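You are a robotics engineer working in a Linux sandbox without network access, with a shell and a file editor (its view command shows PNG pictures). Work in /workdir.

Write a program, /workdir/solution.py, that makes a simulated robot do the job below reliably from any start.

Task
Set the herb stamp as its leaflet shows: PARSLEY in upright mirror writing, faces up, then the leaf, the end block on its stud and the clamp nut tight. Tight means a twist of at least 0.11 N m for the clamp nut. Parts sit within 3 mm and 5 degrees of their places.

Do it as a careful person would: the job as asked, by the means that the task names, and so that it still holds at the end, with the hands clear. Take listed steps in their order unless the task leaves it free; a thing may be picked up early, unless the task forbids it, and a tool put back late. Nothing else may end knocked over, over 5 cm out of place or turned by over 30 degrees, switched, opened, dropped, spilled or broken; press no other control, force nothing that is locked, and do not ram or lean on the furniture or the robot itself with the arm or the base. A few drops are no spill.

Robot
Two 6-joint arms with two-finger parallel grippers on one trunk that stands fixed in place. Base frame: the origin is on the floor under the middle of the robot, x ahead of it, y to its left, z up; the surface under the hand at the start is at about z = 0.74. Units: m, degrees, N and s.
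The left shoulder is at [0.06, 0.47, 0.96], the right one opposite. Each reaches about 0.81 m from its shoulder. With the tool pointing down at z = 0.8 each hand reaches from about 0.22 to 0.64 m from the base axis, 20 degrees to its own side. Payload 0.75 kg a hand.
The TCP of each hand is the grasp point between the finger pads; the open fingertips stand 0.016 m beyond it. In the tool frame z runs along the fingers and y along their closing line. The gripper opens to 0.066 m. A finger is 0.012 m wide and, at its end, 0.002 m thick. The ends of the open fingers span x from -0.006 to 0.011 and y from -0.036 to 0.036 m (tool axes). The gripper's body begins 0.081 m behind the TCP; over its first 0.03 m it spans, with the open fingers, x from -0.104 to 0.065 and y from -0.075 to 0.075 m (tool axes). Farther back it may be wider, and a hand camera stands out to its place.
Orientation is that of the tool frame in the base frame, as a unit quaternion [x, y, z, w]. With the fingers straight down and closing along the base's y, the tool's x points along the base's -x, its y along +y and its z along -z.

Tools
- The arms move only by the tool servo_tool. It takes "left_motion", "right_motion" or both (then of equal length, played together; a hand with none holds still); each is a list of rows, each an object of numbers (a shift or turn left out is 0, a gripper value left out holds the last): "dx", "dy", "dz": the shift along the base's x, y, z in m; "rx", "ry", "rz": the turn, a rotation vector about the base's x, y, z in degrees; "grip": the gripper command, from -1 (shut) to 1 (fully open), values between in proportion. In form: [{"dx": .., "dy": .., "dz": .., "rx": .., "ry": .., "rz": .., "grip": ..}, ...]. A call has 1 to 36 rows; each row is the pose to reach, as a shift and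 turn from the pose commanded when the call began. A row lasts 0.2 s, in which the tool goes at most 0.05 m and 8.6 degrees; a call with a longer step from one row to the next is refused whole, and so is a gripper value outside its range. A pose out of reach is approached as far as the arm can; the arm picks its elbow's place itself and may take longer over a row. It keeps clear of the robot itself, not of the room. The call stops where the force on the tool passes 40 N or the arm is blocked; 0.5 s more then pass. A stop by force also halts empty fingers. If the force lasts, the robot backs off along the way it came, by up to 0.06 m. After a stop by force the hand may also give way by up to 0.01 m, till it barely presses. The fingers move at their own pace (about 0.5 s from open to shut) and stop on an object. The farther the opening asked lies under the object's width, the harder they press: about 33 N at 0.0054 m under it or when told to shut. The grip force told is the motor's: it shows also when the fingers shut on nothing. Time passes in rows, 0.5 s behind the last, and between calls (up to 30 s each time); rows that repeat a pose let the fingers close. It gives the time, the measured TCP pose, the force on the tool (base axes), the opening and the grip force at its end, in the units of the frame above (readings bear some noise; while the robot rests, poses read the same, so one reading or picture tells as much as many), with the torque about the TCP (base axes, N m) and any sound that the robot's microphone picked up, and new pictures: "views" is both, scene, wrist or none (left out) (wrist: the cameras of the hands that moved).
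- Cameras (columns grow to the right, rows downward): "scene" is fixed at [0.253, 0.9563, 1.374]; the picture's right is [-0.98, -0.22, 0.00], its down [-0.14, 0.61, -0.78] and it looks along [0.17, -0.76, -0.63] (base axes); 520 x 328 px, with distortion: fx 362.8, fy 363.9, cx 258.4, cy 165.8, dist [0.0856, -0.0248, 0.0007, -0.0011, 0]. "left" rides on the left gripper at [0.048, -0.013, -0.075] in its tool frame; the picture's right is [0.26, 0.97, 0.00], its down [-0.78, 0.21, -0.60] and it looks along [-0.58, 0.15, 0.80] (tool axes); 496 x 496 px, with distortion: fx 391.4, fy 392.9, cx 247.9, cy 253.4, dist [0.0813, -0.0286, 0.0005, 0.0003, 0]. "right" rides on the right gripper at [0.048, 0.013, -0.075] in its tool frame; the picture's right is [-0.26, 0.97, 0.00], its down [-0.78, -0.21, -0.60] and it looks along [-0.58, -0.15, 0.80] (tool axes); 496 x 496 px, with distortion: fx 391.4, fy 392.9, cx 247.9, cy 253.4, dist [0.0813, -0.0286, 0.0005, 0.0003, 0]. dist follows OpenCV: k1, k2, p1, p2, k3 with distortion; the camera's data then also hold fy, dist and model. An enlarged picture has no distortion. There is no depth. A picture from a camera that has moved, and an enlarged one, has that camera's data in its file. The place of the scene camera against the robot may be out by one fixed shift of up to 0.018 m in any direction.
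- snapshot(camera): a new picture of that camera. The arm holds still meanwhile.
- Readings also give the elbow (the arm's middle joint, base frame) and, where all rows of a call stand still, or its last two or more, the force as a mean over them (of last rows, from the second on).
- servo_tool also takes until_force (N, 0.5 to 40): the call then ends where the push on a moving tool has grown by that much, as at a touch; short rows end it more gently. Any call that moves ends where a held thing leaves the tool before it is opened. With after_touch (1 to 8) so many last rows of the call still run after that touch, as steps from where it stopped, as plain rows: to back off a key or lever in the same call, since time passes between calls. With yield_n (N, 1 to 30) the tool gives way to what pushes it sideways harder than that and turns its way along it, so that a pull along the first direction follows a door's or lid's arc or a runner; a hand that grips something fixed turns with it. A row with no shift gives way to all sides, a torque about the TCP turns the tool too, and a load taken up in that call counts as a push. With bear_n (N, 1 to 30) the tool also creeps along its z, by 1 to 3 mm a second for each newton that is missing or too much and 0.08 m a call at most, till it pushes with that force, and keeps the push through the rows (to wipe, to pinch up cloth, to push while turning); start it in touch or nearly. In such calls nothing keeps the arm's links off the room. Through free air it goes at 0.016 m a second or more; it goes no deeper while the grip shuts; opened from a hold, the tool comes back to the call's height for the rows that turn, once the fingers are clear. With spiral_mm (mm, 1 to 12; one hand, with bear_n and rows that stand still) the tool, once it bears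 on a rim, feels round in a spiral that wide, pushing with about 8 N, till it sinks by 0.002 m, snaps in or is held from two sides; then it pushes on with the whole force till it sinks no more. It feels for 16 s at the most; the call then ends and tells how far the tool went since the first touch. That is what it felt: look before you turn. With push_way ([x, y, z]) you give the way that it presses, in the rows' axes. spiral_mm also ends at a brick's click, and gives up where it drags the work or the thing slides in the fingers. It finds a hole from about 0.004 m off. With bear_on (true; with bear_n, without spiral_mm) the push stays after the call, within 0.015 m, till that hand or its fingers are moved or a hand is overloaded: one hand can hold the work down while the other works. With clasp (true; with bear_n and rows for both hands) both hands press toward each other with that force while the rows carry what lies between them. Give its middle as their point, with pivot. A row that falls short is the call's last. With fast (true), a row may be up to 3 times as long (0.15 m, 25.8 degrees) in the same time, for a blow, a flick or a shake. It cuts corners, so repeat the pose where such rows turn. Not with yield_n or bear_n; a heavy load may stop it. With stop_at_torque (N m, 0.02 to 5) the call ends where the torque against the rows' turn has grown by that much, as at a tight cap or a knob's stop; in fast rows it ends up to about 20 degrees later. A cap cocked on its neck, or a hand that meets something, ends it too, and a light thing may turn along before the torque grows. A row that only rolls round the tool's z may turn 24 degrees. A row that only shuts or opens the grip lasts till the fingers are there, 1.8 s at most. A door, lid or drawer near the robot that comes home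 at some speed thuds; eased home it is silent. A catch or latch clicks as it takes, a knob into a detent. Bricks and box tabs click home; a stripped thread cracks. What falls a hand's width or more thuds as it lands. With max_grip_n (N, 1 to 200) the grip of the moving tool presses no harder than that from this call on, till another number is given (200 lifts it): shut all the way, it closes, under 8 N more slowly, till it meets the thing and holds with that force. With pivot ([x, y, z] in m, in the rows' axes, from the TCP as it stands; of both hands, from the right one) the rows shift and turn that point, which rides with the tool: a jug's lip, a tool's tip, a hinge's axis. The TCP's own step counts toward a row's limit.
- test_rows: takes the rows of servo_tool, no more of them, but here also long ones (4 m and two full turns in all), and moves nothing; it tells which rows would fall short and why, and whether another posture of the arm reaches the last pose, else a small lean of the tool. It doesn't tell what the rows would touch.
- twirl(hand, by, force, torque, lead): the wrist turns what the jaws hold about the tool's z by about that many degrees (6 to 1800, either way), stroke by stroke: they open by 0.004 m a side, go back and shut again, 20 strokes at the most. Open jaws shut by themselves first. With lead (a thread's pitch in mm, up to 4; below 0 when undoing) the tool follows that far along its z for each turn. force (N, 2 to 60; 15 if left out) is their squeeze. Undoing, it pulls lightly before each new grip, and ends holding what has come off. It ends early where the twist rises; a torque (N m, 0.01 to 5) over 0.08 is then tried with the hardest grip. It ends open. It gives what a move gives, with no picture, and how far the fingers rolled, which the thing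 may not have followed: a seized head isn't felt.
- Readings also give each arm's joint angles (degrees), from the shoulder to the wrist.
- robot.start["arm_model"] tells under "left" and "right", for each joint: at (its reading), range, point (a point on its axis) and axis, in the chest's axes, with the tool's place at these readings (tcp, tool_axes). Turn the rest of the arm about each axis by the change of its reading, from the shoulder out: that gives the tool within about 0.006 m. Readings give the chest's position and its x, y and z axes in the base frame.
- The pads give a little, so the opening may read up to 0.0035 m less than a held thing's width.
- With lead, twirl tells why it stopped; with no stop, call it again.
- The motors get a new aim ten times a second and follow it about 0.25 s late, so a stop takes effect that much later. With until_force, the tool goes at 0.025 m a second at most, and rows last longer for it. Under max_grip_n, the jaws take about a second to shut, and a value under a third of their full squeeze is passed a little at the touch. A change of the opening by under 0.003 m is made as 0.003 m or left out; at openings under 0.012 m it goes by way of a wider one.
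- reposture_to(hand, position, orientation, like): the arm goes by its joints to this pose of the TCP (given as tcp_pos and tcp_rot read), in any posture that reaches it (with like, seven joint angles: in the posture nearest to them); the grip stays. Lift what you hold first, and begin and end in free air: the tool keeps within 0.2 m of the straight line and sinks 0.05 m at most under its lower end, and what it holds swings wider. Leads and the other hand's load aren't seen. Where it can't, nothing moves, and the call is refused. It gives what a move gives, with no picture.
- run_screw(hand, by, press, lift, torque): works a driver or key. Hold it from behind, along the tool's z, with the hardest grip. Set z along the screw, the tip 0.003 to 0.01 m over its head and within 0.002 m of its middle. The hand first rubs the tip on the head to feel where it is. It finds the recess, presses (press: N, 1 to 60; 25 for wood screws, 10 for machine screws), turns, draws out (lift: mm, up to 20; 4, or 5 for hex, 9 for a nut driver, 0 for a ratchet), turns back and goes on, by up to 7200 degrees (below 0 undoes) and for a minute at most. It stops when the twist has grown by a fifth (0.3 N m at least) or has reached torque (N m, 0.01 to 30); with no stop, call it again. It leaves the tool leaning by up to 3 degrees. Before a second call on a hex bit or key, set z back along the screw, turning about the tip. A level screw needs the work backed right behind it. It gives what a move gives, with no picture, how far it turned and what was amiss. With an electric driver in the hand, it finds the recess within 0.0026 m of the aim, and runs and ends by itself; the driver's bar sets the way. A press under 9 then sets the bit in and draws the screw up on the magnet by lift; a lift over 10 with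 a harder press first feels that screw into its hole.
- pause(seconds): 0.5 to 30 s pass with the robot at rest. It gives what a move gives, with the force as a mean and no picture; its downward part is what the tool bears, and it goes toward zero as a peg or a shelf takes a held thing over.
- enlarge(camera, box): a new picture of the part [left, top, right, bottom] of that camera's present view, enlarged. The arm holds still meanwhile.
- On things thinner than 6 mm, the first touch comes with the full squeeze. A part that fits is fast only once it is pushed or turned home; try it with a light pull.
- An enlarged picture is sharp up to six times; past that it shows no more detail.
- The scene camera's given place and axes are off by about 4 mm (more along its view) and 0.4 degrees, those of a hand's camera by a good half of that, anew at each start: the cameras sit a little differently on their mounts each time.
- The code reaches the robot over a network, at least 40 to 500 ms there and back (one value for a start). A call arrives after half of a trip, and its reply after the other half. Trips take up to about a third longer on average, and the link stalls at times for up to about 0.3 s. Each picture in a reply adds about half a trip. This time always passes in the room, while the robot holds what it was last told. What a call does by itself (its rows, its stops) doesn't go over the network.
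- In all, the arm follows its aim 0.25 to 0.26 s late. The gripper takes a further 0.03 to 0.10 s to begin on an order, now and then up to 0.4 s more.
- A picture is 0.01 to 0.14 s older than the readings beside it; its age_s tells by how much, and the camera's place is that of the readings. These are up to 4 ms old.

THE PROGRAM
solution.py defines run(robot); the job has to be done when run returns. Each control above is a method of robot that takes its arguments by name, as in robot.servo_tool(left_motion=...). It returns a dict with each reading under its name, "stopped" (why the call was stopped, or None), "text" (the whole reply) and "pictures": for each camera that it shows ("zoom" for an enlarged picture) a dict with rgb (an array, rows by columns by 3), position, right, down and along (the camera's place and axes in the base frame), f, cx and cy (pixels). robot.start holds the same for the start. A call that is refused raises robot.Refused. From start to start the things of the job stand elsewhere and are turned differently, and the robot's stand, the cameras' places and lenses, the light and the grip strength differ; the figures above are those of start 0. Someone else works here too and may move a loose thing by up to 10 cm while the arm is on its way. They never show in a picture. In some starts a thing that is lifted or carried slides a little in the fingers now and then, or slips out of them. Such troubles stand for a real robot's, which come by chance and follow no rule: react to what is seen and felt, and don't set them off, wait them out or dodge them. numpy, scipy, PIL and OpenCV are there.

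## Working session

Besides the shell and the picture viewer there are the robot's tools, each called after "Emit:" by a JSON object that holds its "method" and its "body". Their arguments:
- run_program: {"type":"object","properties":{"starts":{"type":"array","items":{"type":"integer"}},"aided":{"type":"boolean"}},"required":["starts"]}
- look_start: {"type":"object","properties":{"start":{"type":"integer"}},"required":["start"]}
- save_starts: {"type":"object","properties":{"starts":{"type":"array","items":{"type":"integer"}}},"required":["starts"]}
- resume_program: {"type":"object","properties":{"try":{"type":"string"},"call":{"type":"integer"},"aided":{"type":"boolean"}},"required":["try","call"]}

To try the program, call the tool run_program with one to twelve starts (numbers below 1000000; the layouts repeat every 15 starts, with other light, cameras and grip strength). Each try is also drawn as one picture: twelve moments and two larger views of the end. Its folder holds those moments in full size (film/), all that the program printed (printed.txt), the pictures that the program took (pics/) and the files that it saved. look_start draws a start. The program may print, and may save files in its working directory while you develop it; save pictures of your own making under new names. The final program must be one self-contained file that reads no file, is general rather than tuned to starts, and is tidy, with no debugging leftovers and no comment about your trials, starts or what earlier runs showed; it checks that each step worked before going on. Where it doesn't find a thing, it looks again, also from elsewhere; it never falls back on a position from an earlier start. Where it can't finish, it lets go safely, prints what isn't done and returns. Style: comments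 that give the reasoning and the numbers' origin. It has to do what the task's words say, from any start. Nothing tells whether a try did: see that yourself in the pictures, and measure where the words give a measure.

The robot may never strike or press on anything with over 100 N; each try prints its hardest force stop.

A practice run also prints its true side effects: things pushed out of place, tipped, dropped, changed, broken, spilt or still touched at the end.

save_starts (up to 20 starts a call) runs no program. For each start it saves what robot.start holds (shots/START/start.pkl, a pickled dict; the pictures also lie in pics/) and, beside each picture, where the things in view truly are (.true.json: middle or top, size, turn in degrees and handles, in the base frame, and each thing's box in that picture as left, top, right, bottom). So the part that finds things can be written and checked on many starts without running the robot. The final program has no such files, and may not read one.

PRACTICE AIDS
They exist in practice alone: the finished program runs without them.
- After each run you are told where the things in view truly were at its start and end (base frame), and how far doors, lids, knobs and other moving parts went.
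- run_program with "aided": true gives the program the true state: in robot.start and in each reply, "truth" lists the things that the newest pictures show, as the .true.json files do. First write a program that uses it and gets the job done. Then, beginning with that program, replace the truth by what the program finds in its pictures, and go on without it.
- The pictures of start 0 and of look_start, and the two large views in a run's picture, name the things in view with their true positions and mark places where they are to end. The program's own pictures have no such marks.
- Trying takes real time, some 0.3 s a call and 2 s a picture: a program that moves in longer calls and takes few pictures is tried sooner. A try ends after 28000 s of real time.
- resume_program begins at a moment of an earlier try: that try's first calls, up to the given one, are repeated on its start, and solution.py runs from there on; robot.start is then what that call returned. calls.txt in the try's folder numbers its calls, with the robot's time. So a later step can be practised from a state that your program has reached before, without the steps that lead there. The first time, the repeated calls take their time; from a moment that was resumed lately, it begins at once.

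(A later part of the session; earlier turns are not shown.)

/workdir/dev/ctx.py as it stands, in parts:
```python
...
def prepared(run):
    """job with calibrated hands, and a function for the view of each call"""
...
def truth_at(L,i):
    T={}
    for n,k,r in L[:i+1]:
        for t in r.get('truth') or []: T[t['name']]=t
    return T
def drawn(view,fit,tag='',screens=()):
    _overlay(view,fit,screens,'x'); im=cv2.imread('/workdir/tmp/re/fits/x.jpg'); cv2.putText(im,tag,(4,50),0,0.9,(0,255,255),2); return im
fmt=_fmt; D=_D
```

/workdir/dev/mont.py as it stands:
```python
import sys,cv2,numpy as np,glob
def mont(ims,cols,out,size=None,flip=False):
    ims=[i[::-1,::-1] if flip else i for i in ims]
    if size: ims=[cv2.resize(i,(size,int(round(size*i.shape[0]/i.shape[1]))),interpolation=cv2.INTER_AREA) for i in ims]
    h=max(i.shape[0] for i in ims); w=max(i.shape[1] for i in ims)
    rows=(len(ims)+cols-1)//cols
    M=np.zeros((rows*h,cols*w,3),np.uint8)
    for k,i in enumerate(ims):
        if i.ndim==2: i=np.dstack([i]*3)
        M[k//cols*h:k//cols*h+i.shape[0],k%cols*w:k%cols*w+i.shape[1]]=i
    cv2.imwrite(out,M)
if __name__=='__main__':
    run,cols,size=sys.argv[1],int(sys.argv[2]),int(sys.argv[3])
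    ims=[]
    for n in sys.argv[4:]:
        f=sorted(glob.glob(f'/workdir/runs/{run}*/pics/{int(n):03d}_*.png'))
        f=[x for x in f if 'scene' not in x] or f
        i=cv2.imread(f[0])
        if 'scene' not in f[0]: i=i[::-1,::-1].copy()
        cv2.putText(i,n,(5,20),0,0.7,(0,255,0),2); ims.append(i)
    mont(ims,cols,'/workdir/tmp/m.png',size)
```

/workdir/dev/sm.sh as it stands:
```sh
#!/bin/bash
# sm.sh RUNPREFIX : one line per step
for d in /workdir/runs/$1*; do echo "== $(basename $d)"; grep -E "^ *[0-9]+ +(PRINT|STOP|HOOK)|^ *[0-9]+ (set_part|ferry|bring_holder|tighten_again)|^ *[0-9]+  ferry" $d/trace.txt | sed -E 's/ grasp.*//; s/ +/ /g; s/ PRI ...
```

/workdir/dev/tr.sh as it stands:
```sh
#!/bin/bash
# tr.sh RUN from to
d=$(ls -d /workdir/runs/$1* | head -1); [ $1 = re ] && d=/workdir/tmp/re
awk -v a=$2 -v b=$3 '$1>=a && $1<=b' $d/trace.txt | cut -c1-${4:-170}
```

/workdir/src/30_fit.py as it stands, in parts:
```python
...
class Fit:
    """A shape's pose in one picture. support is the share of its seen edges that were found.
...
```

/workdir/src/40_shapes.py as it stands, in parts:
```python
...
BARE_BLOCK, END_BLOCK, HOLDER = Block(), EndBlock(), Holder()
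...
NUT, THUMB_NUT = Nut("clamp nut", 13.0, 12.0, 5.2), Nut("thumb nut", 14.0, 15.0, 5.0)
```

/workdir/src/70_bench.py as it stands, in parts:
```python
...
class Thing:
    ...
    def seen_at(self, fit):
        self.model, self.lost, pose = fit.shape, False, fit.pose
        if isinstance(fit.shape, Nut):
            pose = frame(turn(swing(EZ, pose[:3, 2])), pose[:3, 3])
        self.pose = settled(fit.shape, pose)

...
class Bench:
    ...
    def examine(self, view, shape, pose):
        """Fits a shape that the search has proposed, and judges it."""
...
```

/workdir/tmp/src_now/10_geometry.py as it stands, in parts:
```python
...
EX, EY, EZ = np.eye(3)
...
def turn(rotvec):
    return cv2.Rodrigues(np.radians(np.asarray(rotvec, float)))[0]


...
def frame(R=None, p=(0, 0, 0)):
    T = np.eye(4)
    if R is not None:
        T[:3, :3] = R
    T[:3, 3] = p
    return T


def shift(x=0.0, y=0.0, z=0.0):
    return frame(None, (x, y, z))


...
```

Emit:
{"method": "run_program", "body": {"starts": [180,173,170,171], "aided": true}}

```text
start 180: the program ran to its end; ended at 1401 s after 572 calls; force stops 0; side effects: none; picture: runs/039_start180/film.png
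truly, at the start (base frame, m): stamp holder middle [0.312, 0.169, 0.758], turned -68.0 degrees; letter e block middle [0.596, 0.322, 0.755], turned 114.0 degrees; letter s block middle [0.563, 0.14, 0.755], turned 133.0 degrees; letter a block middle [0.551, 0.321, 0.755], turned -51.0 degrees; letter p block middle [0.635, 0.216, 0.762], turned -150.0 degrees; leaf block middle [0.503, 0.617, 0.755], turned -22.0 degrees; letter y block middle [0.432, 0.089, 0.755], turned 146.0 degrees; letter r block middle [0.489, 0.276, 0.755], turned 113.0 degrees; letter l block middle [0.538, 0.21, 0.755], turned -138.0 degrees; end block middle [0.481, 0.178, 0.748], turned 108.0 degrees; clamp nut middle [0.496, -0.024, 0.746], turned -22.0 degrees; thumb nut middle [0.444, -0.12, 0.747], turned -90.0 degrees; thumb nut middle [0.514, -0.11, 0.747], turned -90.0 degrees; bridge bar middle [0.439, -0.255, 0.746], turned -87.0 degrees; press screw middle [0.619, -0.11, 0.776], turned -90.0 degrees; screw holder middle [0.619, -0.11, 0.757], turned -90.0 degrees
truly, at the end (base frame, m): stamp holder middle [0.315, 0.168, 0.758], turned -68.0 degrees; letter e block middle [0.315, 0.168, 0.763], turned -68.0 degrees; letter s block middle [0.328, 0.137, 0.763], turned -68.0 degrees; letter a block middle [0.34, 0.105, 0.763], turned -68.0 degrees; letter p block middle [0.347, 0.09, 0.763], turned -68.0 degrees; leaf block middle [0.302, 0.2, 0.763], turned -68.0 degrees; letter y block middle [0.308, 0.184, 0.763], turned -68.0 degrees; letter r block middle [0.334, 0.121, 0.763], turned -68.0 degrees; letter l block middle [0.321, 0.153, 0.763], turned -68.0 degrees; end block middle [0.288, 0.234, 0.756], turned -68.0 degrees; clamp nut middle [0.284, 0.245, 0.77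], turned -78.0 degrees; square die middle [0.464, -0.57, 0.747], turned -90.0 degrees; letter f block middle [0.487, 0.513, 0.763], turned -90.0 degrees; clover die middle [0.459, -0.49, 0.747], turned -90.0 degrees; ribbon die middle [0.449, -0.41, 0.747], turned -90.0 degrees; letter t block middle [0.539, 0.429, 0.763], turned -90.0 degrees
The stamp is set and the clamp nut is tight.
calls 573 sim 1401 real 624 cpu 92

start 173: the program ran to its end; ended at 1392 s after 527 calls; force stops 0; side effects: none; picture: runs/039_start173/film.png
truly, at the start (base frame, m): stamp holder middle [0.327, -0.011, 0.758], turned 83.0 degrees; letter e block middle [0.471, 0.503, 0.755], turned 5.0 degrees; letter s block middle [0.47, 0.116, 0.755], turned -27.0 degrees; letter a block middle [0.532, 0.475, 0.755], turned -34.0 degrees; letter p block middle [0.56, 0.181, 0.755], turned -139.0 degrees; leaf block middle [0.712, 0.416, 0.755], turned 39.0 degrees; letter y block middle [0.506, 0.198, 0.755], turned 45.0 degrees; letter r block middle [0.309, 0.264, 0.755], turned -154.0 degrees; letter l block middle [0.38, 0.167, 0.755], turned 44.0 degrees; end block middle [0.495, -0.078, 0.748], turned -115.0 degrees; clamp nut middle [0.437, 0.023, 0.746], turned -15.0 degrees; letter t block middle [0.539, 0.329, 0.763], turned -90.0 degrees; thumb nut middle [0.444, -0.22, 0.747], turned -90.0 degrees; letter f block middle [0.487, 0.413, 0.763], turned -90.0 degrees; letter board middle [0.539, 0.35, 0.746], turned -90.0 degrees; letter v block middle [0.591, 0.287, 0.763], turned -90.0 degrees
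truly, at the end (base frame, m): stamp holder middle [0.314, 0.049, 0.758], turned 58.0 degrees; letter e block middle [0.314, 0.048, 0.763], turned 58.0 degrees; letter s block middle [0.332, 0.077, 0.763], turned 58.0 degrees; letter a block middle [0.35, 0.106, 0.763], turned 58.0 degrees; letter p block middle [0.359, 0.12, 0.763], turned 58.0 degrees; leaf block middle [0.295, 0.019, 0.763], turned 57.0 degrees; letter y block middle [0.305, 0.034, 0.763], turned 58.0 degrees; letter r block middle [0.341, 0.092, 0.763], turned 58.0 degrees; letter l block middle [0.323, 0.063, 0.763], turned 58.0 degrees; end block middle [0.276, -0.011, 0.756], turned 57.0 degrees; clamp nut middle [0.27, -0.021, 0.77], turned -122.0 degrees; clover die middle [0.459, -0.59, 0.747], turned -90.0 degrees; ribbon die middle [0.449, -0.51, 0.747], turned -90.0 degrees; square die middle [0.464, -0.67, 0.747], turned -90.0 degrees; piston middle [0.541, -0.555, 0.753], turned -90.0 degrees; bridge bar middle [0.439, -0.355, 0.746], turned -87.0 degrees
The stamp is set and the clamp nut is tight.
calls 528 sim 1392 real 628 cpu 115

start 170: the program ran to its end; ended at 1682 s after 731 calls; force stops 0; side effects: none; picture: runs/039_start170/film.png
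truly, at the start (base frame, m): stamp holder middle [0.545, -0.002, 0.758], turned -95.0 degrees; letter e block middle [0.343, 0.355, 0.755], turned -5.0 degrees; letter s block middle [0.333, 0.13, 0.755], turned -160.0 degrees; letter a block middle [0.681, 0.263, 0.755], turned -127.0 degrees; letter p block middle [0.518, 0.226, 0.755], turned -151.0 degrees; leaf block middle [0.447, 0.036, 0.755], turned 129.0 degrees; letter y block middle [0.347, 0.178, 0.755], turned 163.0 degrees; letter r block middle [0.417, 0.351, 0.755], turned 3.0 degrees; letter l block middle [0.581, 0.153, 0.748], turned 35.0 degrees; end block middle [0.395, 0.293, 0.748], turned -35.0 degrees; clamp nut middle [0.487, -0.136, 0.746], turned -166.0 degrees; thumb nut middle [0.444, -0.22, 0.747], turned -90.0 degrees; thumb nut middle [0.514, -0.21, 0.747], turned -90.0 degrees; letter t block middle [0.539, 0.329, 0.763], turned -90.0 degrees; letter f block middle [0.487, 0.413, 0.763], turned -90.0 degrees; letter board middle [0.539, 0.35, 0.746], turned -90.0 degrees
truly, at the end (base frame, m): stamp holder middle [0.445, 0.103, 0.758], turned -129.0 degrees; letter e block middle [0.445, 0.103, 0.763], turned -129.0 degrees; letter s block middle [0.424, 0.077, 0.763], turned -129.0 degrees; letter a block middle [0.402, 0.05, 0.763], turned -129.0 degrees; letter p block middle [0.392, 0.037, 0.763], turned -129.0 degrees; leaf block middle [0.467, 0.13, 0.763], turned -129.0 degrees; letter y block middle [0.456, 0.117, 0.763], turned -129.0 degrees; letter r block middle [0.413, 0.064, 0.763], turned -129.0 degrees; letter l block middle [0.435, 0.09, 0.763], turned -129.0 degrees; end block middle [0.489, 0.158, 0.756], turned -130.0 degrees; clamp nut middle [0.497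, 0.167, 0.77], turned -40.0 degrees; clover die middle [0.459, -0.59, 0.747], turned -90.0 degrees; ribbon die middle [0.449, -0.51, 0.747], turned -90.0 degrees; square die middle [0.464, -0.67, 0.747], turned -90.0 degrees; piston middle [0.541, -0.555, 0.753], turned -90.0 degrees; letter f block middle [0.487, 0.413, 0.763], turned -90.0 degrees
The stamp is set and the clamp nut is tight.
calls 732 sim 1682 real 801 cpu 166

start 171: the program ran to its end; ended at 1934 s after 722 calls; force stops 0; side effects: none; picture: runs/039_start171/film.png
truly, at the start (base frame, m): stamp holder middle [0.358, -0.041, 0.758], turned 176.0 degrees; letter e block middle [0.651, 0.271, 0.755], turned -145.0 degrees; letter s block middle [0.495, 0.067, 0.755], turned 135.0 degrees; letter a block middle [0.348, 0.146, 0.755], turned 154.0 degrees; letter p block middle [0.442, 0.151, 0.755], turned 99.0 degrees; leaf block middle [0.486, 0.461, 0.755], turned 50.0 degrees; letter y block middle [0.299, 0.232, 0.755], turned 22.0 degrees; letter r block middle [0.402, 0.059, 0.755], turned -55.0 degrees; letter l block middle [0.343, 0.079, 0.755], turned -132.0 degrees; end block middle [0.536, -0.023, 0.748], turned 13.0 degrees; clamp nut middle [0.559, 0.047, 0.746], turned -42.0 degrees; letter f block middle [0.487, 0.363, 0.763], turned -90.0 degrees; letter t block middle [0.539, 0.279, 0.763], turned -90.0 degrees; thumb nut middle [0.514, -0.26, 0.747], turned -90.0 degrees; letter board middle [0.539, 0.3, 0.746], turned -90.0 degrees; letter v block middle [0.591, 0.237, 0.763], turned -90.0 degrees
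truly, at the end (base frame, m): stamp holder middle [0.374, 0.039, 0.758], turned -149.0 degrees; letter e block middle [0.375, 0.039, 0.763], turned -150.0 degrees; letter s block middle [0.345, 0.022, 0.763], turned -150.0 degrees; letter a block middle [0.316, 0.005, 0.763], turned -150.0 degrees; letter p block middle [0.302, -0.004, 0.763], turned -150.0 degrees; leaf block middle [0.404, 0.057, 0.763], turned -149.0 degrees; letter y block middle [0.389, 0.048, 0.763], turned -150.0 degrees; letter r block middle [0.331, 0.013, 0.763], turned -150.0 degrees; letter l block middle [0.36, 0.031, 0.763], turned -150.0 degrees; end block middle [0.435, 0.075, 0.756], turned -150.0 degrees; clamp nut middle [0.445, 0.081, 0.77], turned 121.0 degrees; ribbon die middle [0.449, -0.56, 0.747], turned -90.0 degrees; clover die middle [0.459, -0.64, 0.747], turned -90.0 degrees; square die middle [0.464, -0.72, 0.747], turned -90.0 degrees; bridge bar middle [0.439, -0.405, 0.746], turned -87.0 degrees; piston middle [0.541, -0.605, 0.753], turned -90.0 degrees
The stamp is set and the clamp nut is tight.
calls 723 sim 1934 real 824 cpu 166
```

```bash
cd /workdir; sed -i 's/| sed -E .s\/ grasp/| grep -v "held thing left" | sed -E '"'"'s\/ from \\[[^]]*\\] true\/\/; s\/ holder true.*\/\/; s\/ grasp/' dev/sm.sh; cat dev/sm.sh | tail -1 | cut -c1-400; bash dev/sm.sh 039 60 3500
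```

```text
for d in /workdir/runs/$1*; do echo "== $(basename $d)"; grep -E "^ *[0-9]+ +(PRINT|STOP|HOOK)|^ *[0-9]+ (set_part|ferry|bring_holder|tighten_again)|^ *[0-9]+  ferry" $d/trace.txt | grep -v "held thing left" | sed -E 's/ from \[[^]]*\] true//; s/ holder true.*//; s/ grasp.*//; s/ +/ /g; s/ PRINT//; s/ set_part/ +/; s/Trouble: (the )?/!/; s/ \([0-9]+\)$//' | cut -c1-${2:-60} | tr '\n' ';' | sed 's/
== 039_start170
 43 bring_holder;43 ferry leaf;65 !holder is not where it was;65 Looking for the holder;73 bring_holder;76 !holder is not where it was;76 Looking for the holder;81 bring_holder;94 + P;115 ferry A;129 + A;150 + R;162 DROP R [421 180 748] y-93 t90;162 Looking for the R;171 ferry R;183 DROP R [441 198 748] y78 t90;183 Looking for the R;192 ferry R;205 Looking for the R;211 + R;239 + S;260 ferry L;275 Looking for the L;280 + L;301 + E;330 + Y;350 + leaf;372 + end block;389 ferry clamp nut;404 + clamp nut;414 Looking for the clamp nut;427 !Y is not in its place;429 ferry clamp nut;441 ferry end block;451 DROP end block [402 223 748] y-121 t0;451 Looking for the end block;460 ferry leaf;472 + Y;493 + leaf;512 + end block;522 DROP end block [460 184 751] y-139 t90;522 Looking for the end block;531 ferry end block;539 !something is in the hand's way;543 ferry end block;558 DROP end block [445 178 748] y-175 t0;558 Looking for the end block;567 + end block;577 DROP end block [447 185 748] y-114 t180;577 Looking for the end block;586 + end block;603 + clamp nut;614 DROP clamp nut [435 152 746] y41 t0;614 Looking for the clamp nut;623 + clamp nut;699 STOP stopped in row 20 (left hand): the torque grew by ;723 The clamp nut took a twist of 0.17 N m;728 The stamp is set and the clamp nut is tight.;731 calls 732 sim 1682 real 801 cpu 166;

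== 039_start171
 43 bring_holder;43 ferry R;49 !R is not where it was;49 Looking for the R;60 bring_holder;60 ferry R;95 + P;120 + A;141 + R;161 ferry S;174 + S;197 + L;216 ferry E;230 + E;250 + Y;264 DROP Y [397 51 763] y-150 t1;278 + Y;286 Looking for the Y;339 ferry Y;355 Looking for the Y;358 ferry Y;375 Looking for the Y;381 ferry Y;394 DROP Y [259 113 755] y140 t0;394 Looking for the Y;400 ferry Y;415 + Y;430 DROP Y [396 50 763] y-150 t1;442 + Y;465 + leaf;489 ferry end block;505 + end block;518 DROP end block [304 201 748] y59 t0;518 Looking for the end block;525 + end block;538 DROP end block [308 207 748] y-69 t0;538 Looking for the end block;544 + end block;555 DROP end block [299 208 748] y-53 t0;555 Looking for the end block;570 + end block;593 ferry clamp nut;606 DROP clamp nut [348 328 746] y-77 t0;606 Looking for the clamp nut;616 + clamp nut;698 STOP stopped in row 3 (left hand): the torque grew by t;712 The clamp nut took a twist of 0.24 N m;718 The stamp is set and the clamp nut is tight.;722 calls 723 sim 1934 real 824 cpu 166;

== 039_start173
 45 bring_holder;60 + P;85 + A;108 + R;131 + S;152 + L;172 + E;183 DROP E [427 48 755] y-4 t180;183 Looking for the E;192 ferry E;206 Looking for the E;212 ferry E;226 Looking for the E;233 + E;257 + Y;276 ferry leaf;287 DROP leaf [699 386 755] y29 t0;287 Looking for the leaf;296 ferry leaf;309 + leaf;332 ferry end block;347 + end block;363 DROP end block [280 -12 756] y59 t0;365 Looking for the end block;372 + end block;377 !fingers missed the end block;381 + end block;392 DROP end block [280 -13 773] y59 t10;392 Looking for the end block;399 ferry end block;402 !end block is not where it was;402 Looking for the end block;419 + end block;438 + clamp nut;516 STOP stopped in row 16 (left hand): the torque grew by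 ;518 The clamp nut took a twist of 0.23 N m;524 The stamp is set and the clamp nut is tight.;527 calls 528 sim 1392 real 628 cpu 115;

== 039_start180
 47 ferry P;58 DROP P [636 217 762] y-150 t0;58 Looking for the P;67 ferry P;80 + P;95 DROP P [343 97 769] y-67 t16;102 DROP P [427 110 755] y-97 t0;102 Looking for the P;109 + P;133 + A;160 + R;164 !R is not where it was;164 Looking for the R;172 + R;188 DROP R [331 126 763] y-68 t1;202 + R;216 DROP R [300 90 748] y163 t90;216 Looking for the R;223 ferry R;242 Looking for the R;248 + R;271 ferry S;285 + S;310 + L;334 + E;359 + Y;382 + leaf;394 DROP leaf [414 386 755] y-35 t0;394 Looking for the leaf;401 + leaf;424 + end block;444 ferry clamp nut;459 + clamp nut;539 STOP stopped in row 13 (left hand): the torque grew by ;563 The clamp nut took a twist of 0.16 N m;569 The stamp is set and the clamp nut is tight.;572 calls 573 sim 1401 real 624 cpu 92;
```

```bash
cd /workdir; for r in 039_start180 039_start170 039_start171; do echo $r; awk '/STOP.*torque grew/{f=1} f' runs/$r/trace.txt | grep "roll\|twist_home" | awk '{ if ($2=="twist_home") printf "\nidle %s: ", $3; else printf "%s/%s/%s ", $5, $7, $NF}'; echo; grep " grip 0" runs/$r/trace.txt | tail -1; done; bash dev/tr.sh 039_start180 530 540 140
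```

```text
039_start180
-75.8/-0.04/w24.6 
idle 0.06: -75.6/0.18/w24.5 -74.9/0.22/w24.5 -73.1/0.22/w24.6 -71.1/0.13/w24.6 -69.6/0.21/w24.6 -68.0/0.21/w24.8 -67.3/0.21/w24.8 -64.5/0.17/w24.9 -63.9/0.23/w24.9 -61.9/0.15/w25.1 -59.7/0.04/w24.6 -58.7/0.10/w24.6 -57.1/0.13/w24.5 -55.2/0.11/w24.4 -54.2/0.13/w24.4 -52.4/0.15/w24.2 -50.8/0.18/w24.1 -49.6/0.18/w24.2 -47.8/0.20/w24.2 -46.2/0.17/w24.2 -44.3/0.18/w24.2 -42.7/0.04/w23.7 -41.4/0.04/w23.7 -39.6/-0.05/w23.0 
 538     grip 0 w24.8 f20 [275.8 247.1 787.1|y115.0 l0.2]
039_start170
-4.8/-0.11/w24.8 
idle 0.05: -4.3/0.13/w24.8 -2.9/0.16/w24.8 -1.4/0.16/w24.8 0.3/0.16/w24.8 1.5/0.17/w24.8 3.1/0.13/w24.8 5.0/0.10/w24.8 6.3/0.08/w24.8 7.7/0.13/w24.8 9.7/0.04/w24.8 11.3/0.01/w24.4 12.8/0.06/w24.4 14.2/0.04/w24.4 15.6/0.05/w24.4 17.3/0.07/w24.4 18.8/0.16/w24.4 20.2/0.10/w24.4 21.4/0.22/w24.4 22.9/0.22/w24.4 24.4/0.18/w24.4 26.2/0.18/w24.4 27.6/0.18/w24.4 29.2/0.24/w24.8 30.6/0.20/w24.8 
 698     grip 0 w24.8 f24 [502.3 171.0 789.2|y128.3 l0.3]
039_start171
9.5/-0.25/w24.8 
idle 0.07: 10.0/0.18/w24.8 11.8/0.21/w24.8 13.0/0.23/w24.8 14.8/0.17/w24.8 16.0/0.18/w24.8 17.8/0.16/w24.6 19.6/-0.03/w24.4 20.8/0.13/w24.4 22.1/0.20/w24.4 23.7/0.17/w24.2 24.9/0.21/w24.2 27.0/0.22/w24.2 28.2/0.27/w24.2 29.5/0.35/w24.2 
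 696     grip 0 w24.8 f33 [444.3 80.1 786.9|y115.0 l0.1]
 532    roll 162.00 at 162.1 twist 0.04 F [1.  1.6 0. ] w24.5
 533    grip 38.00 w38.5 f0 [276.1 247.0 786.8|y151.0 l0.2]
 536    roll -162.00 at -161.9 twist 0.00 F [ 1.1  0.1 -0.6] w38.5
 536   grip_nut
 537     track clamp nut sup 0.86 seen 0.85 d [0.7 0.6 -0.8|-0.9 -0.3 -0.0] -> [277.1 246.6 765.8|-0.9 -0.3 -0.0]
 537     seen clamp nut [277.1 246.7 771.8] y-0.0 true [282 244 771] y16 t0
 538     grip 0 w24.8 f20 [275.8 247.1 787.1|y115.0 l0.2]
 539    STOP stopped in row 13 (left hand): the torque grew by the amount asked; the commanded pose is now the measured one
 539    roll 162.00 at -75.8 twist -0.04 F [-1.1 -0.5 -0.3] w24.6
 539   twist_home 0.06
 540     roll -74.30 at -75.6 twist 0.18 F [ 0.7 -0.4  0.4] w24.5
```

```bash
cd /workdir; bash dev/tr.sh 039_start170 59 81 150 | grep -v "move\|grip"; echo; bash dev/tr.sh 039_start170 410 428 150 | grep -v "track [PARSLE] \|sits [PARSLE] True\|track holder"
```

```text
  59     track leaf sup 0.83 seen 1.00 d [-0.0 -0.0 -0.6|0.2 0.6 0.5] -> [343.7 20.7 742.7|0.2 0.6 100.5]
  59     seen leaf [343.7  20.8 757.5] y100.5 true [337  18 755] y100 t0
  59  take holder grasp(right w38 lean40 skew0 along60 cost60)
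  65    track holder sup 0.10 seen 1.00 d [-6.9 -0.5 -0.9|-0.4 -0.4 -0.1] -> [549.6 5.6 742.4|-0.4 -0.4 -95.2]
  65 PRINT Trouble: the holder is not where it was
  65 recover
  65  seek holder
  65   PRINT Looking for the holder
  65   look_over [549.5  -1.4 751.4] 130 955.00
  73  found holder [495.9 64.2 736.3|15.6 -0.9 -94.7] true [483  62 758] y-95 t0
  73 bring_holder
  73  take holder grasp(left w38 lean40 skew0 along0 cost60)
  76    track holder sup 0.58 seen 0.71 d [0.8 -1.8 6.7|-7.9 0.9 0.4] -> [492.4 63.8 742.3|7.7 -0.2 -94.0]
  76 PRINT Trouble: the holder is not where it was
  76 recover
  76  seek holder
  76   PRINT Looking for the holder
  76   look_over [493.7  64.5 744. ] 130 955.00
  81  found holder [487.6 66.9 747.9|0.0 -0.0 -93.9] true [483  62 758] y-95 t0
  81 bring_holder
  81  take holder grasp(left w38 lean10 skew0 along0 cost15)

 410    move l [330.8 5.8 762.7|y0.0 l0.0] off [-0.2  0.8  1.1] F [-0.8  0.7  0.8] w44.0
 411    track clamp nut sup 0.87 seen 1.00 d [-0.0 0.1 1.0|-0.6 0.8 -0.0] -> [330.2 5.9 744.6|-0.6 0.8 -0.0]
 411    seen clamp nut [330.3   6.  750.6] y0.0 true [325   4 746] y-165 t0
 412    grip 0 w24.4 f24 [330.5 6.4 763.8|y0.0 l0.2]
 412  set_on_stud clamp nut
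 412   line_up [-83.0 0.0 38.0|0.0 0.0 0.0] (0.80 0.80 2.00)
 414     STOP stopped in row 1 (left hand): the held thing left the tool; the commanded pose is now the measured one
 414     move l [504.7 170.8 819.2|y-128.8 l0.0] off [-31.4 -39.8   0.7] F [-1.7  1.4 -0.2] w0.0
 414 PRINT Trouble: stopped in row 1 (left hand): the held thing left the tool; the commanded pose is now the measured one
 414 recover
 414  seek clamp nut
 414   PRINT Looking for the clamp nut
 414   look_over [473.2 131.2 806.7] 130 955.00
 415     renewed left [472.7 131.5 820.0|y-101.6 l0.5] 988.90
 417     move l [310.5 171.3 955.0|y-25.0 l20.0] off [-1.1  1.3  0.2] F [-1.1  1.2 -1.3] w65.6
 419     move l [396.9 187.3 955.0|y-40.0 l5.0] off [-0.1 -0.6 -0.7] F [ 1.5 -1.4  0. ] w65.6
 420  found clamp nut [472.8 126.3 777.3|0.0 0.0 0.0] true [465 123 784] y96 t0
 420 inspect
 422   move l [487.2 149.1 848.7|y-128.8 l0.0] off [1.2 0.7 0.6] F [ 1.7 -1.3 -0.8] w65.6
 423   seen holder [452.9 106.3 751.7] y-128.8 true [446 103 758] y-129 t0
 423   track Y sup 0.90 seen 0.09 d [-1.2 -0.0 -0.0|0.1 -0.0 0.7] -> [464.6 120.9 751.7|0.1 -0.0 -128.1]
 423   sits Y False
 423   track leaf sup 0.90 seen 0.27 d [0.1 -0.1 -0.1|0.1 -0.0 -0.5] -> [474.4 133.2 751.7|0.1 -0.0 -129.3]
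 423   sits leaf False
 423   track end block sup 0.65 seen 0.58 d [-1.1 -0.4 -0.1|0.1 0.4 -0.1] -> [497.8 162.8 751.6|0.1 0.4 -128.9]
 423   sits end block True
 424   move l [515.6 184.3 848.7|y-128.8 l0.0] off [-1.4 -0.8  0. ] F [-0.8  1.4 -0.4] w65.6
 425   seen holder [453.3 106.3 751.3] y-128.9 true [446 103 758] y-129 t0
 425   track Y sup 0.00 seen 0.00 d [0.0 0.0 0.0|0.0 0.0 0.0] -> [464.2 120.0 751.3|0.0 -0.0 -128.9]
 425   sits Y False
 425   track leaf sup 0.79 seen 0.31 d [-1.0 -0.4 -0.0|-0.1 -0.0 2.6] -> [475.3 134.2 751.3|-0.1 -0.0 -126.3]
 425   sits leaf True
 426   move l [440.7 90.8 848.3|y-128.9 l0.0] off [-1.3  1.6 -1.3] F [ 0.2 -0.4 -0.5] w65.6
 427   seen holder [452.6 106.5 751.7] y-128.8 true [446 103 758] y-129 t0
 427   track Y sup 0.78 seen 0.17 d [-0.4 -0.8 0.0|0.2 0.0 1.4] -> [463.2 121.0 751.7|0.2 0.0 -127.4]
 427   sits Y False
 427  track Y sup 0.74 seen 0.23 d [-7.4 -7.5 -0.7|-1.0 -0.0 0.6] -> [462.3 130.6 751.0|-1.0 -0.0 -128.2]
 427 PRINT Trouble: the Y is not in its place
 427 recover
 427 inspect
 428   move l [487.1 149.4 848.7|y-128.8 l0.0] off [ 0.1 -0.6 -0.2] F [ 0.5  0.7 -0.6] w65.6
```

```bash
cd /workdir; bash dev/tr.sh 039_start171 284 384 160 | grep -v "track [PARSLE] \|sits [PARSLE] True\|track holder\|move \| up1.0\|seen holder"; echo; bash dev/tr.sh 039_start173 360 420 160 | grep -v "track [PARSLEYl]\|sits [PARSLEYleaf]* True\|track holder\|move \| up1.0\|seen holder"
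```

```text
 284    track Y sup 0.86 seen 1.00 d [-0.2 -0.0 1.8|-0.6 -0.4 -0.8] -> [295.7 228.4 740.6|-0.6 -0.4 20.2]
 284    seen Y [295.5 228.6 755.5] y20.2 true [298 229 755] y20 t0
 285    grip 0 w20.8 f33 [297.2 228.9 767.9|y20.8 l0.1]
 285  set_block Y
 285   line_up [-24.5 1.8 20.0|9.0 0.0 0.0] (2.50 1.20 2.00)
 286     STOP stopped in row 12 (left hand): the held thing left the tool; the commanded pose is now the measured one
 286 PRINT Trouble: stopped in row 12 (left hand): the held thing left the tool; the commanded pose is now the measured one
 286 recover
 286  seek Y
 286   PRINT Looking for the Y
 286   look_over [309.9 213.2 966. ] 130 955.00
 287     renewed left [311.2 214.0 978.7|y20.5 l0.3] 745.70
 290   look_over [309.9 213.2 966. ] 200 980.00
 297    survey 955.00
 297     look_over [520. 100. 740.] 650.00 955.00
 335    Y [219.9   3.  748.4] y-146 up-0.0 true [221   5 751] y34 t90
 335  found Y [228.2 -9.3 748.4|90.0 -0.0 -145.8] true [221   5 751] y34 t90
 335 inspect
 339 ferry Y
 339  take Y grasp(right w17 lean20 skew0 along0 cost30)
 346    track None sup 0.70 seen 1.00 d [-0.1 2.5 1.9|-0.0 -0.3 0.1] -> [227.2 -7.7 750.9|90.0 -0.1 -146.1]
 346    seen Y [218.9   4.6 750.9] y-146.1 true [221   5 751] y34 t90
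 348    track None sup 0.81 seen 1.00 d [0.0 1.6 -0.2|0.7 0.7 -0.1] -> [227.3 -7.9 752.6|90.7 0.1 -145.4]
 348    seen Y [218.8   4.4 752.4] y-145.4 true [221   5 751] y34 t90
 349    grip 0 w15.8 f33 [221.1 2.5 763.5|y124.0 l19.9]
 349  put_down right [287.4 55.1 751.0|90.0 -0.0 -150.0]
 351    track None sup 0.85 seen 0.58 d [-0.3 -0.6 1.0|-1.5 0.3 0.2] -> [287.2 56.7 810.6|88.4 0.2 -149.8]
 351    hold [-14.4 -0.3 -7.2|y-89.9 l71.5] w15.8 at [287.2 56.7 810.6|88.4 0.2 -149.8] true [282  71 810] y30 t90
 352   let_go right
 354     grip 35.00 w34.8 f0 [281.4 65.3 763.6|y120.4 l20.0]
 355  seek Y
 355   PRINT Looking for the Y
 355   look_over [279.6  68.8 752.2] 130 955.00
 358  found Y [288.5 55.4 750.9|90.0 0.0 -150.1] true [282  69 751] y30 t90
 358 ferry Y
 358  take Y grasp(left w17 lean-25 skew-18 along0 cost130)
 363    track None sup 0.85 seen 1.00 d [-0.8 0.6 -0.2|1.1 0.3 -0.6] -> [289.2 55.6 751.5|91.1 0.6 -149.8]
 363    seen Y [281.8  68.5 751.2] y-149.8 true [282  69 751] y30 t90
 365    track None sup 0.97 seen 1.00 d [0.2 1.0 0.6|0.4 0.1 -0.0] -> [288.8 56.0 752.3|90.4 0.0 -149.7]
 365    seen Y [281.2  68.9 752.1] y-149.7 true [282  69 751] y30 t90
 366    grip 0 w16.0 f34 [280.4 73.0 760.0|y102.3 l25.1]
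 366  put_down left [282.4 70.0 742.3|12.0 -0.0 -50.0]
 371    track None sup 0.86 seen 0.64 d [0.2 -0.5 -3.6|-0.3 1.3 0.9] -> [282.4 70.0 798.6|11.8 1.0 -48.9]
 371    hold [-16.3 0.2 -16.9|64.7 -0.3 91.6] w15.8 at [282.4 70.0 798.6|11.8 1.0 -48.9] true [282  69 813] y129 t12
 372   let_go left
 374     grip 40.40 w40.8 f0 [284.8 72.9 765.0|y-140.3 l53.1]
 375  seek Y
 375   PRINT Looking for the Y
 375   look_over [279.9  68.3 756.3] 130 955.00
 381  found Y [282.1 70.3 739.8|0.0 0.0 129.4] true [283  71 755] y129 t0
 381 ferry Y
 381  take Y grasp(left w22 lean0 skew0 along0 cost0)

 363      PRINT DROP end block from [283.2 -11.5 777.6|0.5 -0.3 59.1] true [280 -12 756] y59 t0 holder true [316  48 758] y59 t0
 363 PRINT Trouble: the held thing left the tool
 363 recover
 364   grip 38 w38.1 f0 [284.0 -12.3 796.7|y58.7 l0.7]
 365  seek end block
 365   PRINT Looking for the end block
 365   look_over [283.2 -11.6 785.6] 130 955.00
 366     renewed left [282.9 -18.7 859.4|y58.6 l1.8] 951.90
 369  found end block [287.8 -23.0 735.9|0.0 0.0 57.9] true [280 -12 756] y59 t0
 369 inspect
 372 set_part end block grasp(left w22 lean0 skew0 along0 cost0)
 372  take end block grasp(left w22 lean0 skew0 along0 cost0)
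 374    track end block sup 0.69 seen 0.84 d [7.4 8.4 13.1|0.8 -1.0 0.5] -> [284.5 -12.3 749.0|0.8 -1.0 58.3]
 374    seen end block [284.6 -12.5 757. ] y58.3 true [280 -12 756] y59 t0
 376    track end block sup 0.63 seen 0.89 d [-0.3 -0.3 1.8|-1.4 0.5 0.3] -> [284.6 -12.9 750.9|-1.4 0.5 58.7]
 376    seen end block [284.5 -12.7 758.9] y58.7 true [280 -12 756] y59 t0
 377    grip 0 w0.0 f26 [286.0 -11.8 791.7|y58.5 l0.3]
 377 PRINT Trouble: the fingers missed the end block
 377 recover
 378   grip 38 w38.1 f0 [284.8 -11.6 791.9|y58.6 l0.1]
 379 inspect
 381 set_part end block grasp(left w22 lean0 skew0 along0 cost100)
 381  take end block grasp(left w22 lean0 skew0 along0 cost100)
 383    track end block sup 0.73 seen 0.82 d [-0.9 0.0 -0.3|-0.2 -1.0 0.3] -> [284.0 -13.5 750.5|-0.2 -1.0 58.9]
 383    seen end block [283.9 -13.6 758.5] y58.9 true [279 -13 756] y59 t0
 385    track end block sup 0.62 seen 0.94 d [-0.5 -0.5 2.2|-1.4 1.8 0.4] -> [284.1 -14.3 752.7|-1.4 1.8 59.4]
 385    seen end block [284.  -14.  760.7] y59.4 true [279 -13 756] y59 t0
 387    grip 0 w20.7 f33 [284.1 -13.1 779.1|y59.5 l0.1]
 387  set_end_block end block
 387   set_on_stud end block
 387    line_up [-71.0 0.0 38.0|0.0 0.0 0.0] (0.80 0.80 2.00)
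 392      PRINT DROP end block from [285.0 -15.4 802.6|-0.3 0.2 58.8] true [280 -13 773] y59 t10 holder true [316  48 758] y59 t0
 392 PRINT Trouble: the held thing left the tool
 392 recover
 392  seek end block
 392   PRINT Looking for the end block
 392   look_over [285.  -15.4 810.6] 130 955.00
 393     renewed left [285.7 -15.4 829.2|y58.8 l0.6] 1012.40
 396  found end block [290.2 -23.0 752.1|-13.4 0.3 61.7] true [280 -13 773] y59 t10
 396 inspect
 399 ferry end block
 399  take end block grasp(left w22 lean0 skew0 along0 cost0)
 402    track end block sup 0.45 seen 1.00 d [3.7 3.4 11.0|3.1 1.7 -1.7] -> [286.7 -16.9 762.0|-10.3 1.6 59.6]
 402 PRINT Trouble: the end block is not where it was
 402 recover
 402  seek end block
 402   PRINT Looking for the end block
 402   look_over [288.6 -22.  759.9] 130 955.00
 405   look_over [288.6 -22.  759.9] 200 980.00
 412  found end block [283.8 -12.4 759.4|-0.0 0.0 58.4] true [280 -13 773] y59 t10
 412 inspect
 417   sits A False
 419 set_part end block grasp(left w22 lean0 skew0 along0 cost100)
 419  take end block grasp(left w22 lean0 skew0 along0 cost100)
```

```bash
cd /workdir; grep -n "PRINT\|seek\|found\|seen holder" runs/033_start148/trace.txt | tail -12 | cut -c1-170; grep "track clamp nut" runs/033_start148/trace.txt | tail -3 | cut -c1-170
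```

```text
602: 341     seen holder [354.1   6.6 748.2] y30.9 true [347  10 758] y31 t0
622: 352   seen holder [354.3   5.2 750.1] y31.3 true [347  10 758] y31 t0
676: 374      seen holder [354.1   5.4 749.6] y31.2 true [347  10 758] y31 t0
682: 376      seen holder [353.8   5.6 749.5] y31.3 true [347  10 758] y31 t0
697: 386   seen holder [354.4   5.6 749.6] y31.3 true [347  10 758] y31 t0
731: 394     seen holder [351.4   3.9 749.5] y31.2 true [347  10 758] y31 t0
737: 396     seen holder [354.    5.3 749.5] y31.2 true [347  10 758] y31 t0
750: 407 PRINT Trouble: the clamp nut is not where it was
754: 409  seek clamp nut
755: 409   PRINT Looking for the clamp nut
863: 493 PRINT Not done, as the clamp nut is nowhere to be seen. Still to be set: clamp nut
867: 495 PRINT calls 496 sim 1162 real 618 cpu 101
 394     track clamp nut sup 0.81 seen 0.68 d [-1.2 0.1 0.4|-0.4 1.0 0.0] -> [284.2 -38.1 798.1|-0.4 1.1 31.4]
 396     track clamp nut sup 0.82 seen 0.68 d [0.0 -0.0 -0.0|-0.1 0.1 0.0] -> [281.0 -38.8 779.4|0.0 0.3 31.0]
 407     track clamp nut sup 0.35 seen 1.00 d [-3.2 -4.6 -1.3|0.4 -0.0 0.0] -> [280.3 -41.5 772.1|0.4 -0.0 0.0]
```

```bash
cd /workdir/dev; cat > n2.py <<'EOF'
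from ctx import *
job,L,first,V=prepared('033_start148'); b=job.bench
b.holder.seen_at(Fit(HOLDER,frame(turn(EZ*31.3),(354,5.3,741.5))))
for p in b.parts[:9]: p.in_place=True; p.lost=False; p.pose=b.holder.pose@p.seat
b.nut.pose=shift(283,-37,773)
ims=[]
calls=[i for i,(n,k,r) in enumerate(L) if i>=407 and i<430 and n=='servo_tool' and r.get('pictures')]
say(calls, [t for t in truth_at(L,420).values() if t['name']=='clamp nut'])
for i in calls:
    v=V(i)
    for z in (4,10):
      best=None
      for tilt in [(0,0,0),(12,0,0),(-12,0,0),(0,12,0),(0,-12,0)]:
        pose=b.holder.pose@shift(z=z)@b.nut.seat@frame(turn(tilt))
        f=b.examine(v,NUT,pose)
        if tilt==(0,0,0): say(i,z,'plain %.2f sup %.2f'%(f.merit,f.support),fmt(f.pose),end=' | ')
        if best is None or f.merit>best.merit: best=f
      say('best %.2f sup %.2f'%(best.merit,best.support),fmt(best.pose))
    ims.append(drawn(v,best,str(i)))
cv2.imwrite('/workdir/tmp/m.png',np.hstack([cv2.resize(im,(330,330)) for im in ims[:5]]))
EOF
OMP_NUM_THREADS=1 python n2.py
```

```text
[407, 413, 415, 417, 422, 424, 426, 428] [{'name': 'clamp nut', 'centre': [0.275, -0.038, 0.78], 'size': [0.026, 0.026, 0.012], 'yaw': -119.0, 'tilt': 14, 'foot_top_z': [0.771, 0.789]}]
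407 4 plain 0.41 sup 0.41 [281.8 -41.3 775.6|3.4 -3.0 30.7] | best 0.79 sup 0.79 [282.4 -40.6 775.7|2.7 -12.7 44.0]
407 10 plain 0.08 sup 0.15 [280.5 -35.2 767.5|-4.0 2.3 33.3] | best 0.81 sup 0.81 [282.4 -40.6 775.7|2.8 -12.7 44.0]
413 4 plain 0.38 sup 0.38 [281.8 -42.4 759.3|0.3 -0.8 31.3] | best 0.41 sup 0.41 [282.9 -34.7 771.2|1.1 -11.8 36.8]
413 10 plain 0.62 sup 0.62 [281.4 -42.6 772.1|-0.3 -0.7 31.3] | best 0.81 sup 0.81 [281.8 -41.0 773.9|2.7 -13.4 43.1]
415 4 plain 0.00 sup 0.40 [281.3 -49.0 735.1|0.3 0.4 31.3] | best 0.38 sup 0.38 [284.2 -38.6 759.7|1.5 -12.6 38.2]
415 10 plain 0.55 sup 0.55 [281.7 -36.7 785.1|0.3 0.9 31.3] | best 0.79 sup 0.79 [282.4 -40.7 774.0|2.0 -11.9 40.9]
417 4 plain 0.25 sup 0.44 [282.2 -48.2 747.3|1.1 -0.7 31.1] | best 0.43 sup 0.43 [282.9 -37.1 767.5|1.9 -12.0 40.8]
417 10 plain 0.46 sup 0.46 [278.3 -22.7 808.9|-1.5 1.4 31.2] | best 0.79 sup 0.79 [282.1 -42.0 773.4|1.0 -11.7 36.2]
422 4 plain 0.66 sup 0.66 [284.4 -39.8 775.9|0.1 -0.2 31.3] | best 0.71 sup 0.71 [283.6 -38.2 772.7|11.2 -0.1 30.9]
422 10 plain 0.66 sup 0.66 [284.4 -39.8 775.6|0.2 -0.2 31.3] | best 0.67 sup 0.67 [285.5 -37.8 781.5|2.2 -10.8 42.1]
424 4 plain 0.66 sup 0.66 [280.0 -39.9 777.8|2.5 -2.0 31.2] | best 0.80 sup 0.80 [281.1 -38.9 777.8|2.5 -12.4 43.5]
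424 10 plain 0.66 sup 0.66 [279.9 -40.0 778.0|2.7 -2.0 31.3] | best 0.80 sup 0.80 [281.1 -39.0 778.0|2.5 -12.5 43.2]
426 4 plain 0.00 sup 0.00 [283.1 -37.8 769.5|0.0 0.0 31.3] | best 0.00 sup 0.00 [283.1 -37.8 769.5|0.0 0.0 31.3]
426 10 plain 0.00 sup 0.00 [283.1 -37.8 775.5|0.0 0.0 31.3] | best 0.00 sup 0.00 [283.1 -37.8 775.5|0.0 0.0 31.3]
428 4 plain 0.00 sup 0.00 [283.1 -37.8 769.5|0.0 0.0 31.3] | best 0.00 sup 0.00 [283.1 -37.8 769.5|0.0 0.0 31.3]
428 10 plain 0.00 sup 0.00 [283.1 -37.8 775.5|0.0 0.0 31.3] | best 0.00 sup 0.00 [283.1 -37.8 775.5|0.0 0.0 31.3]
```

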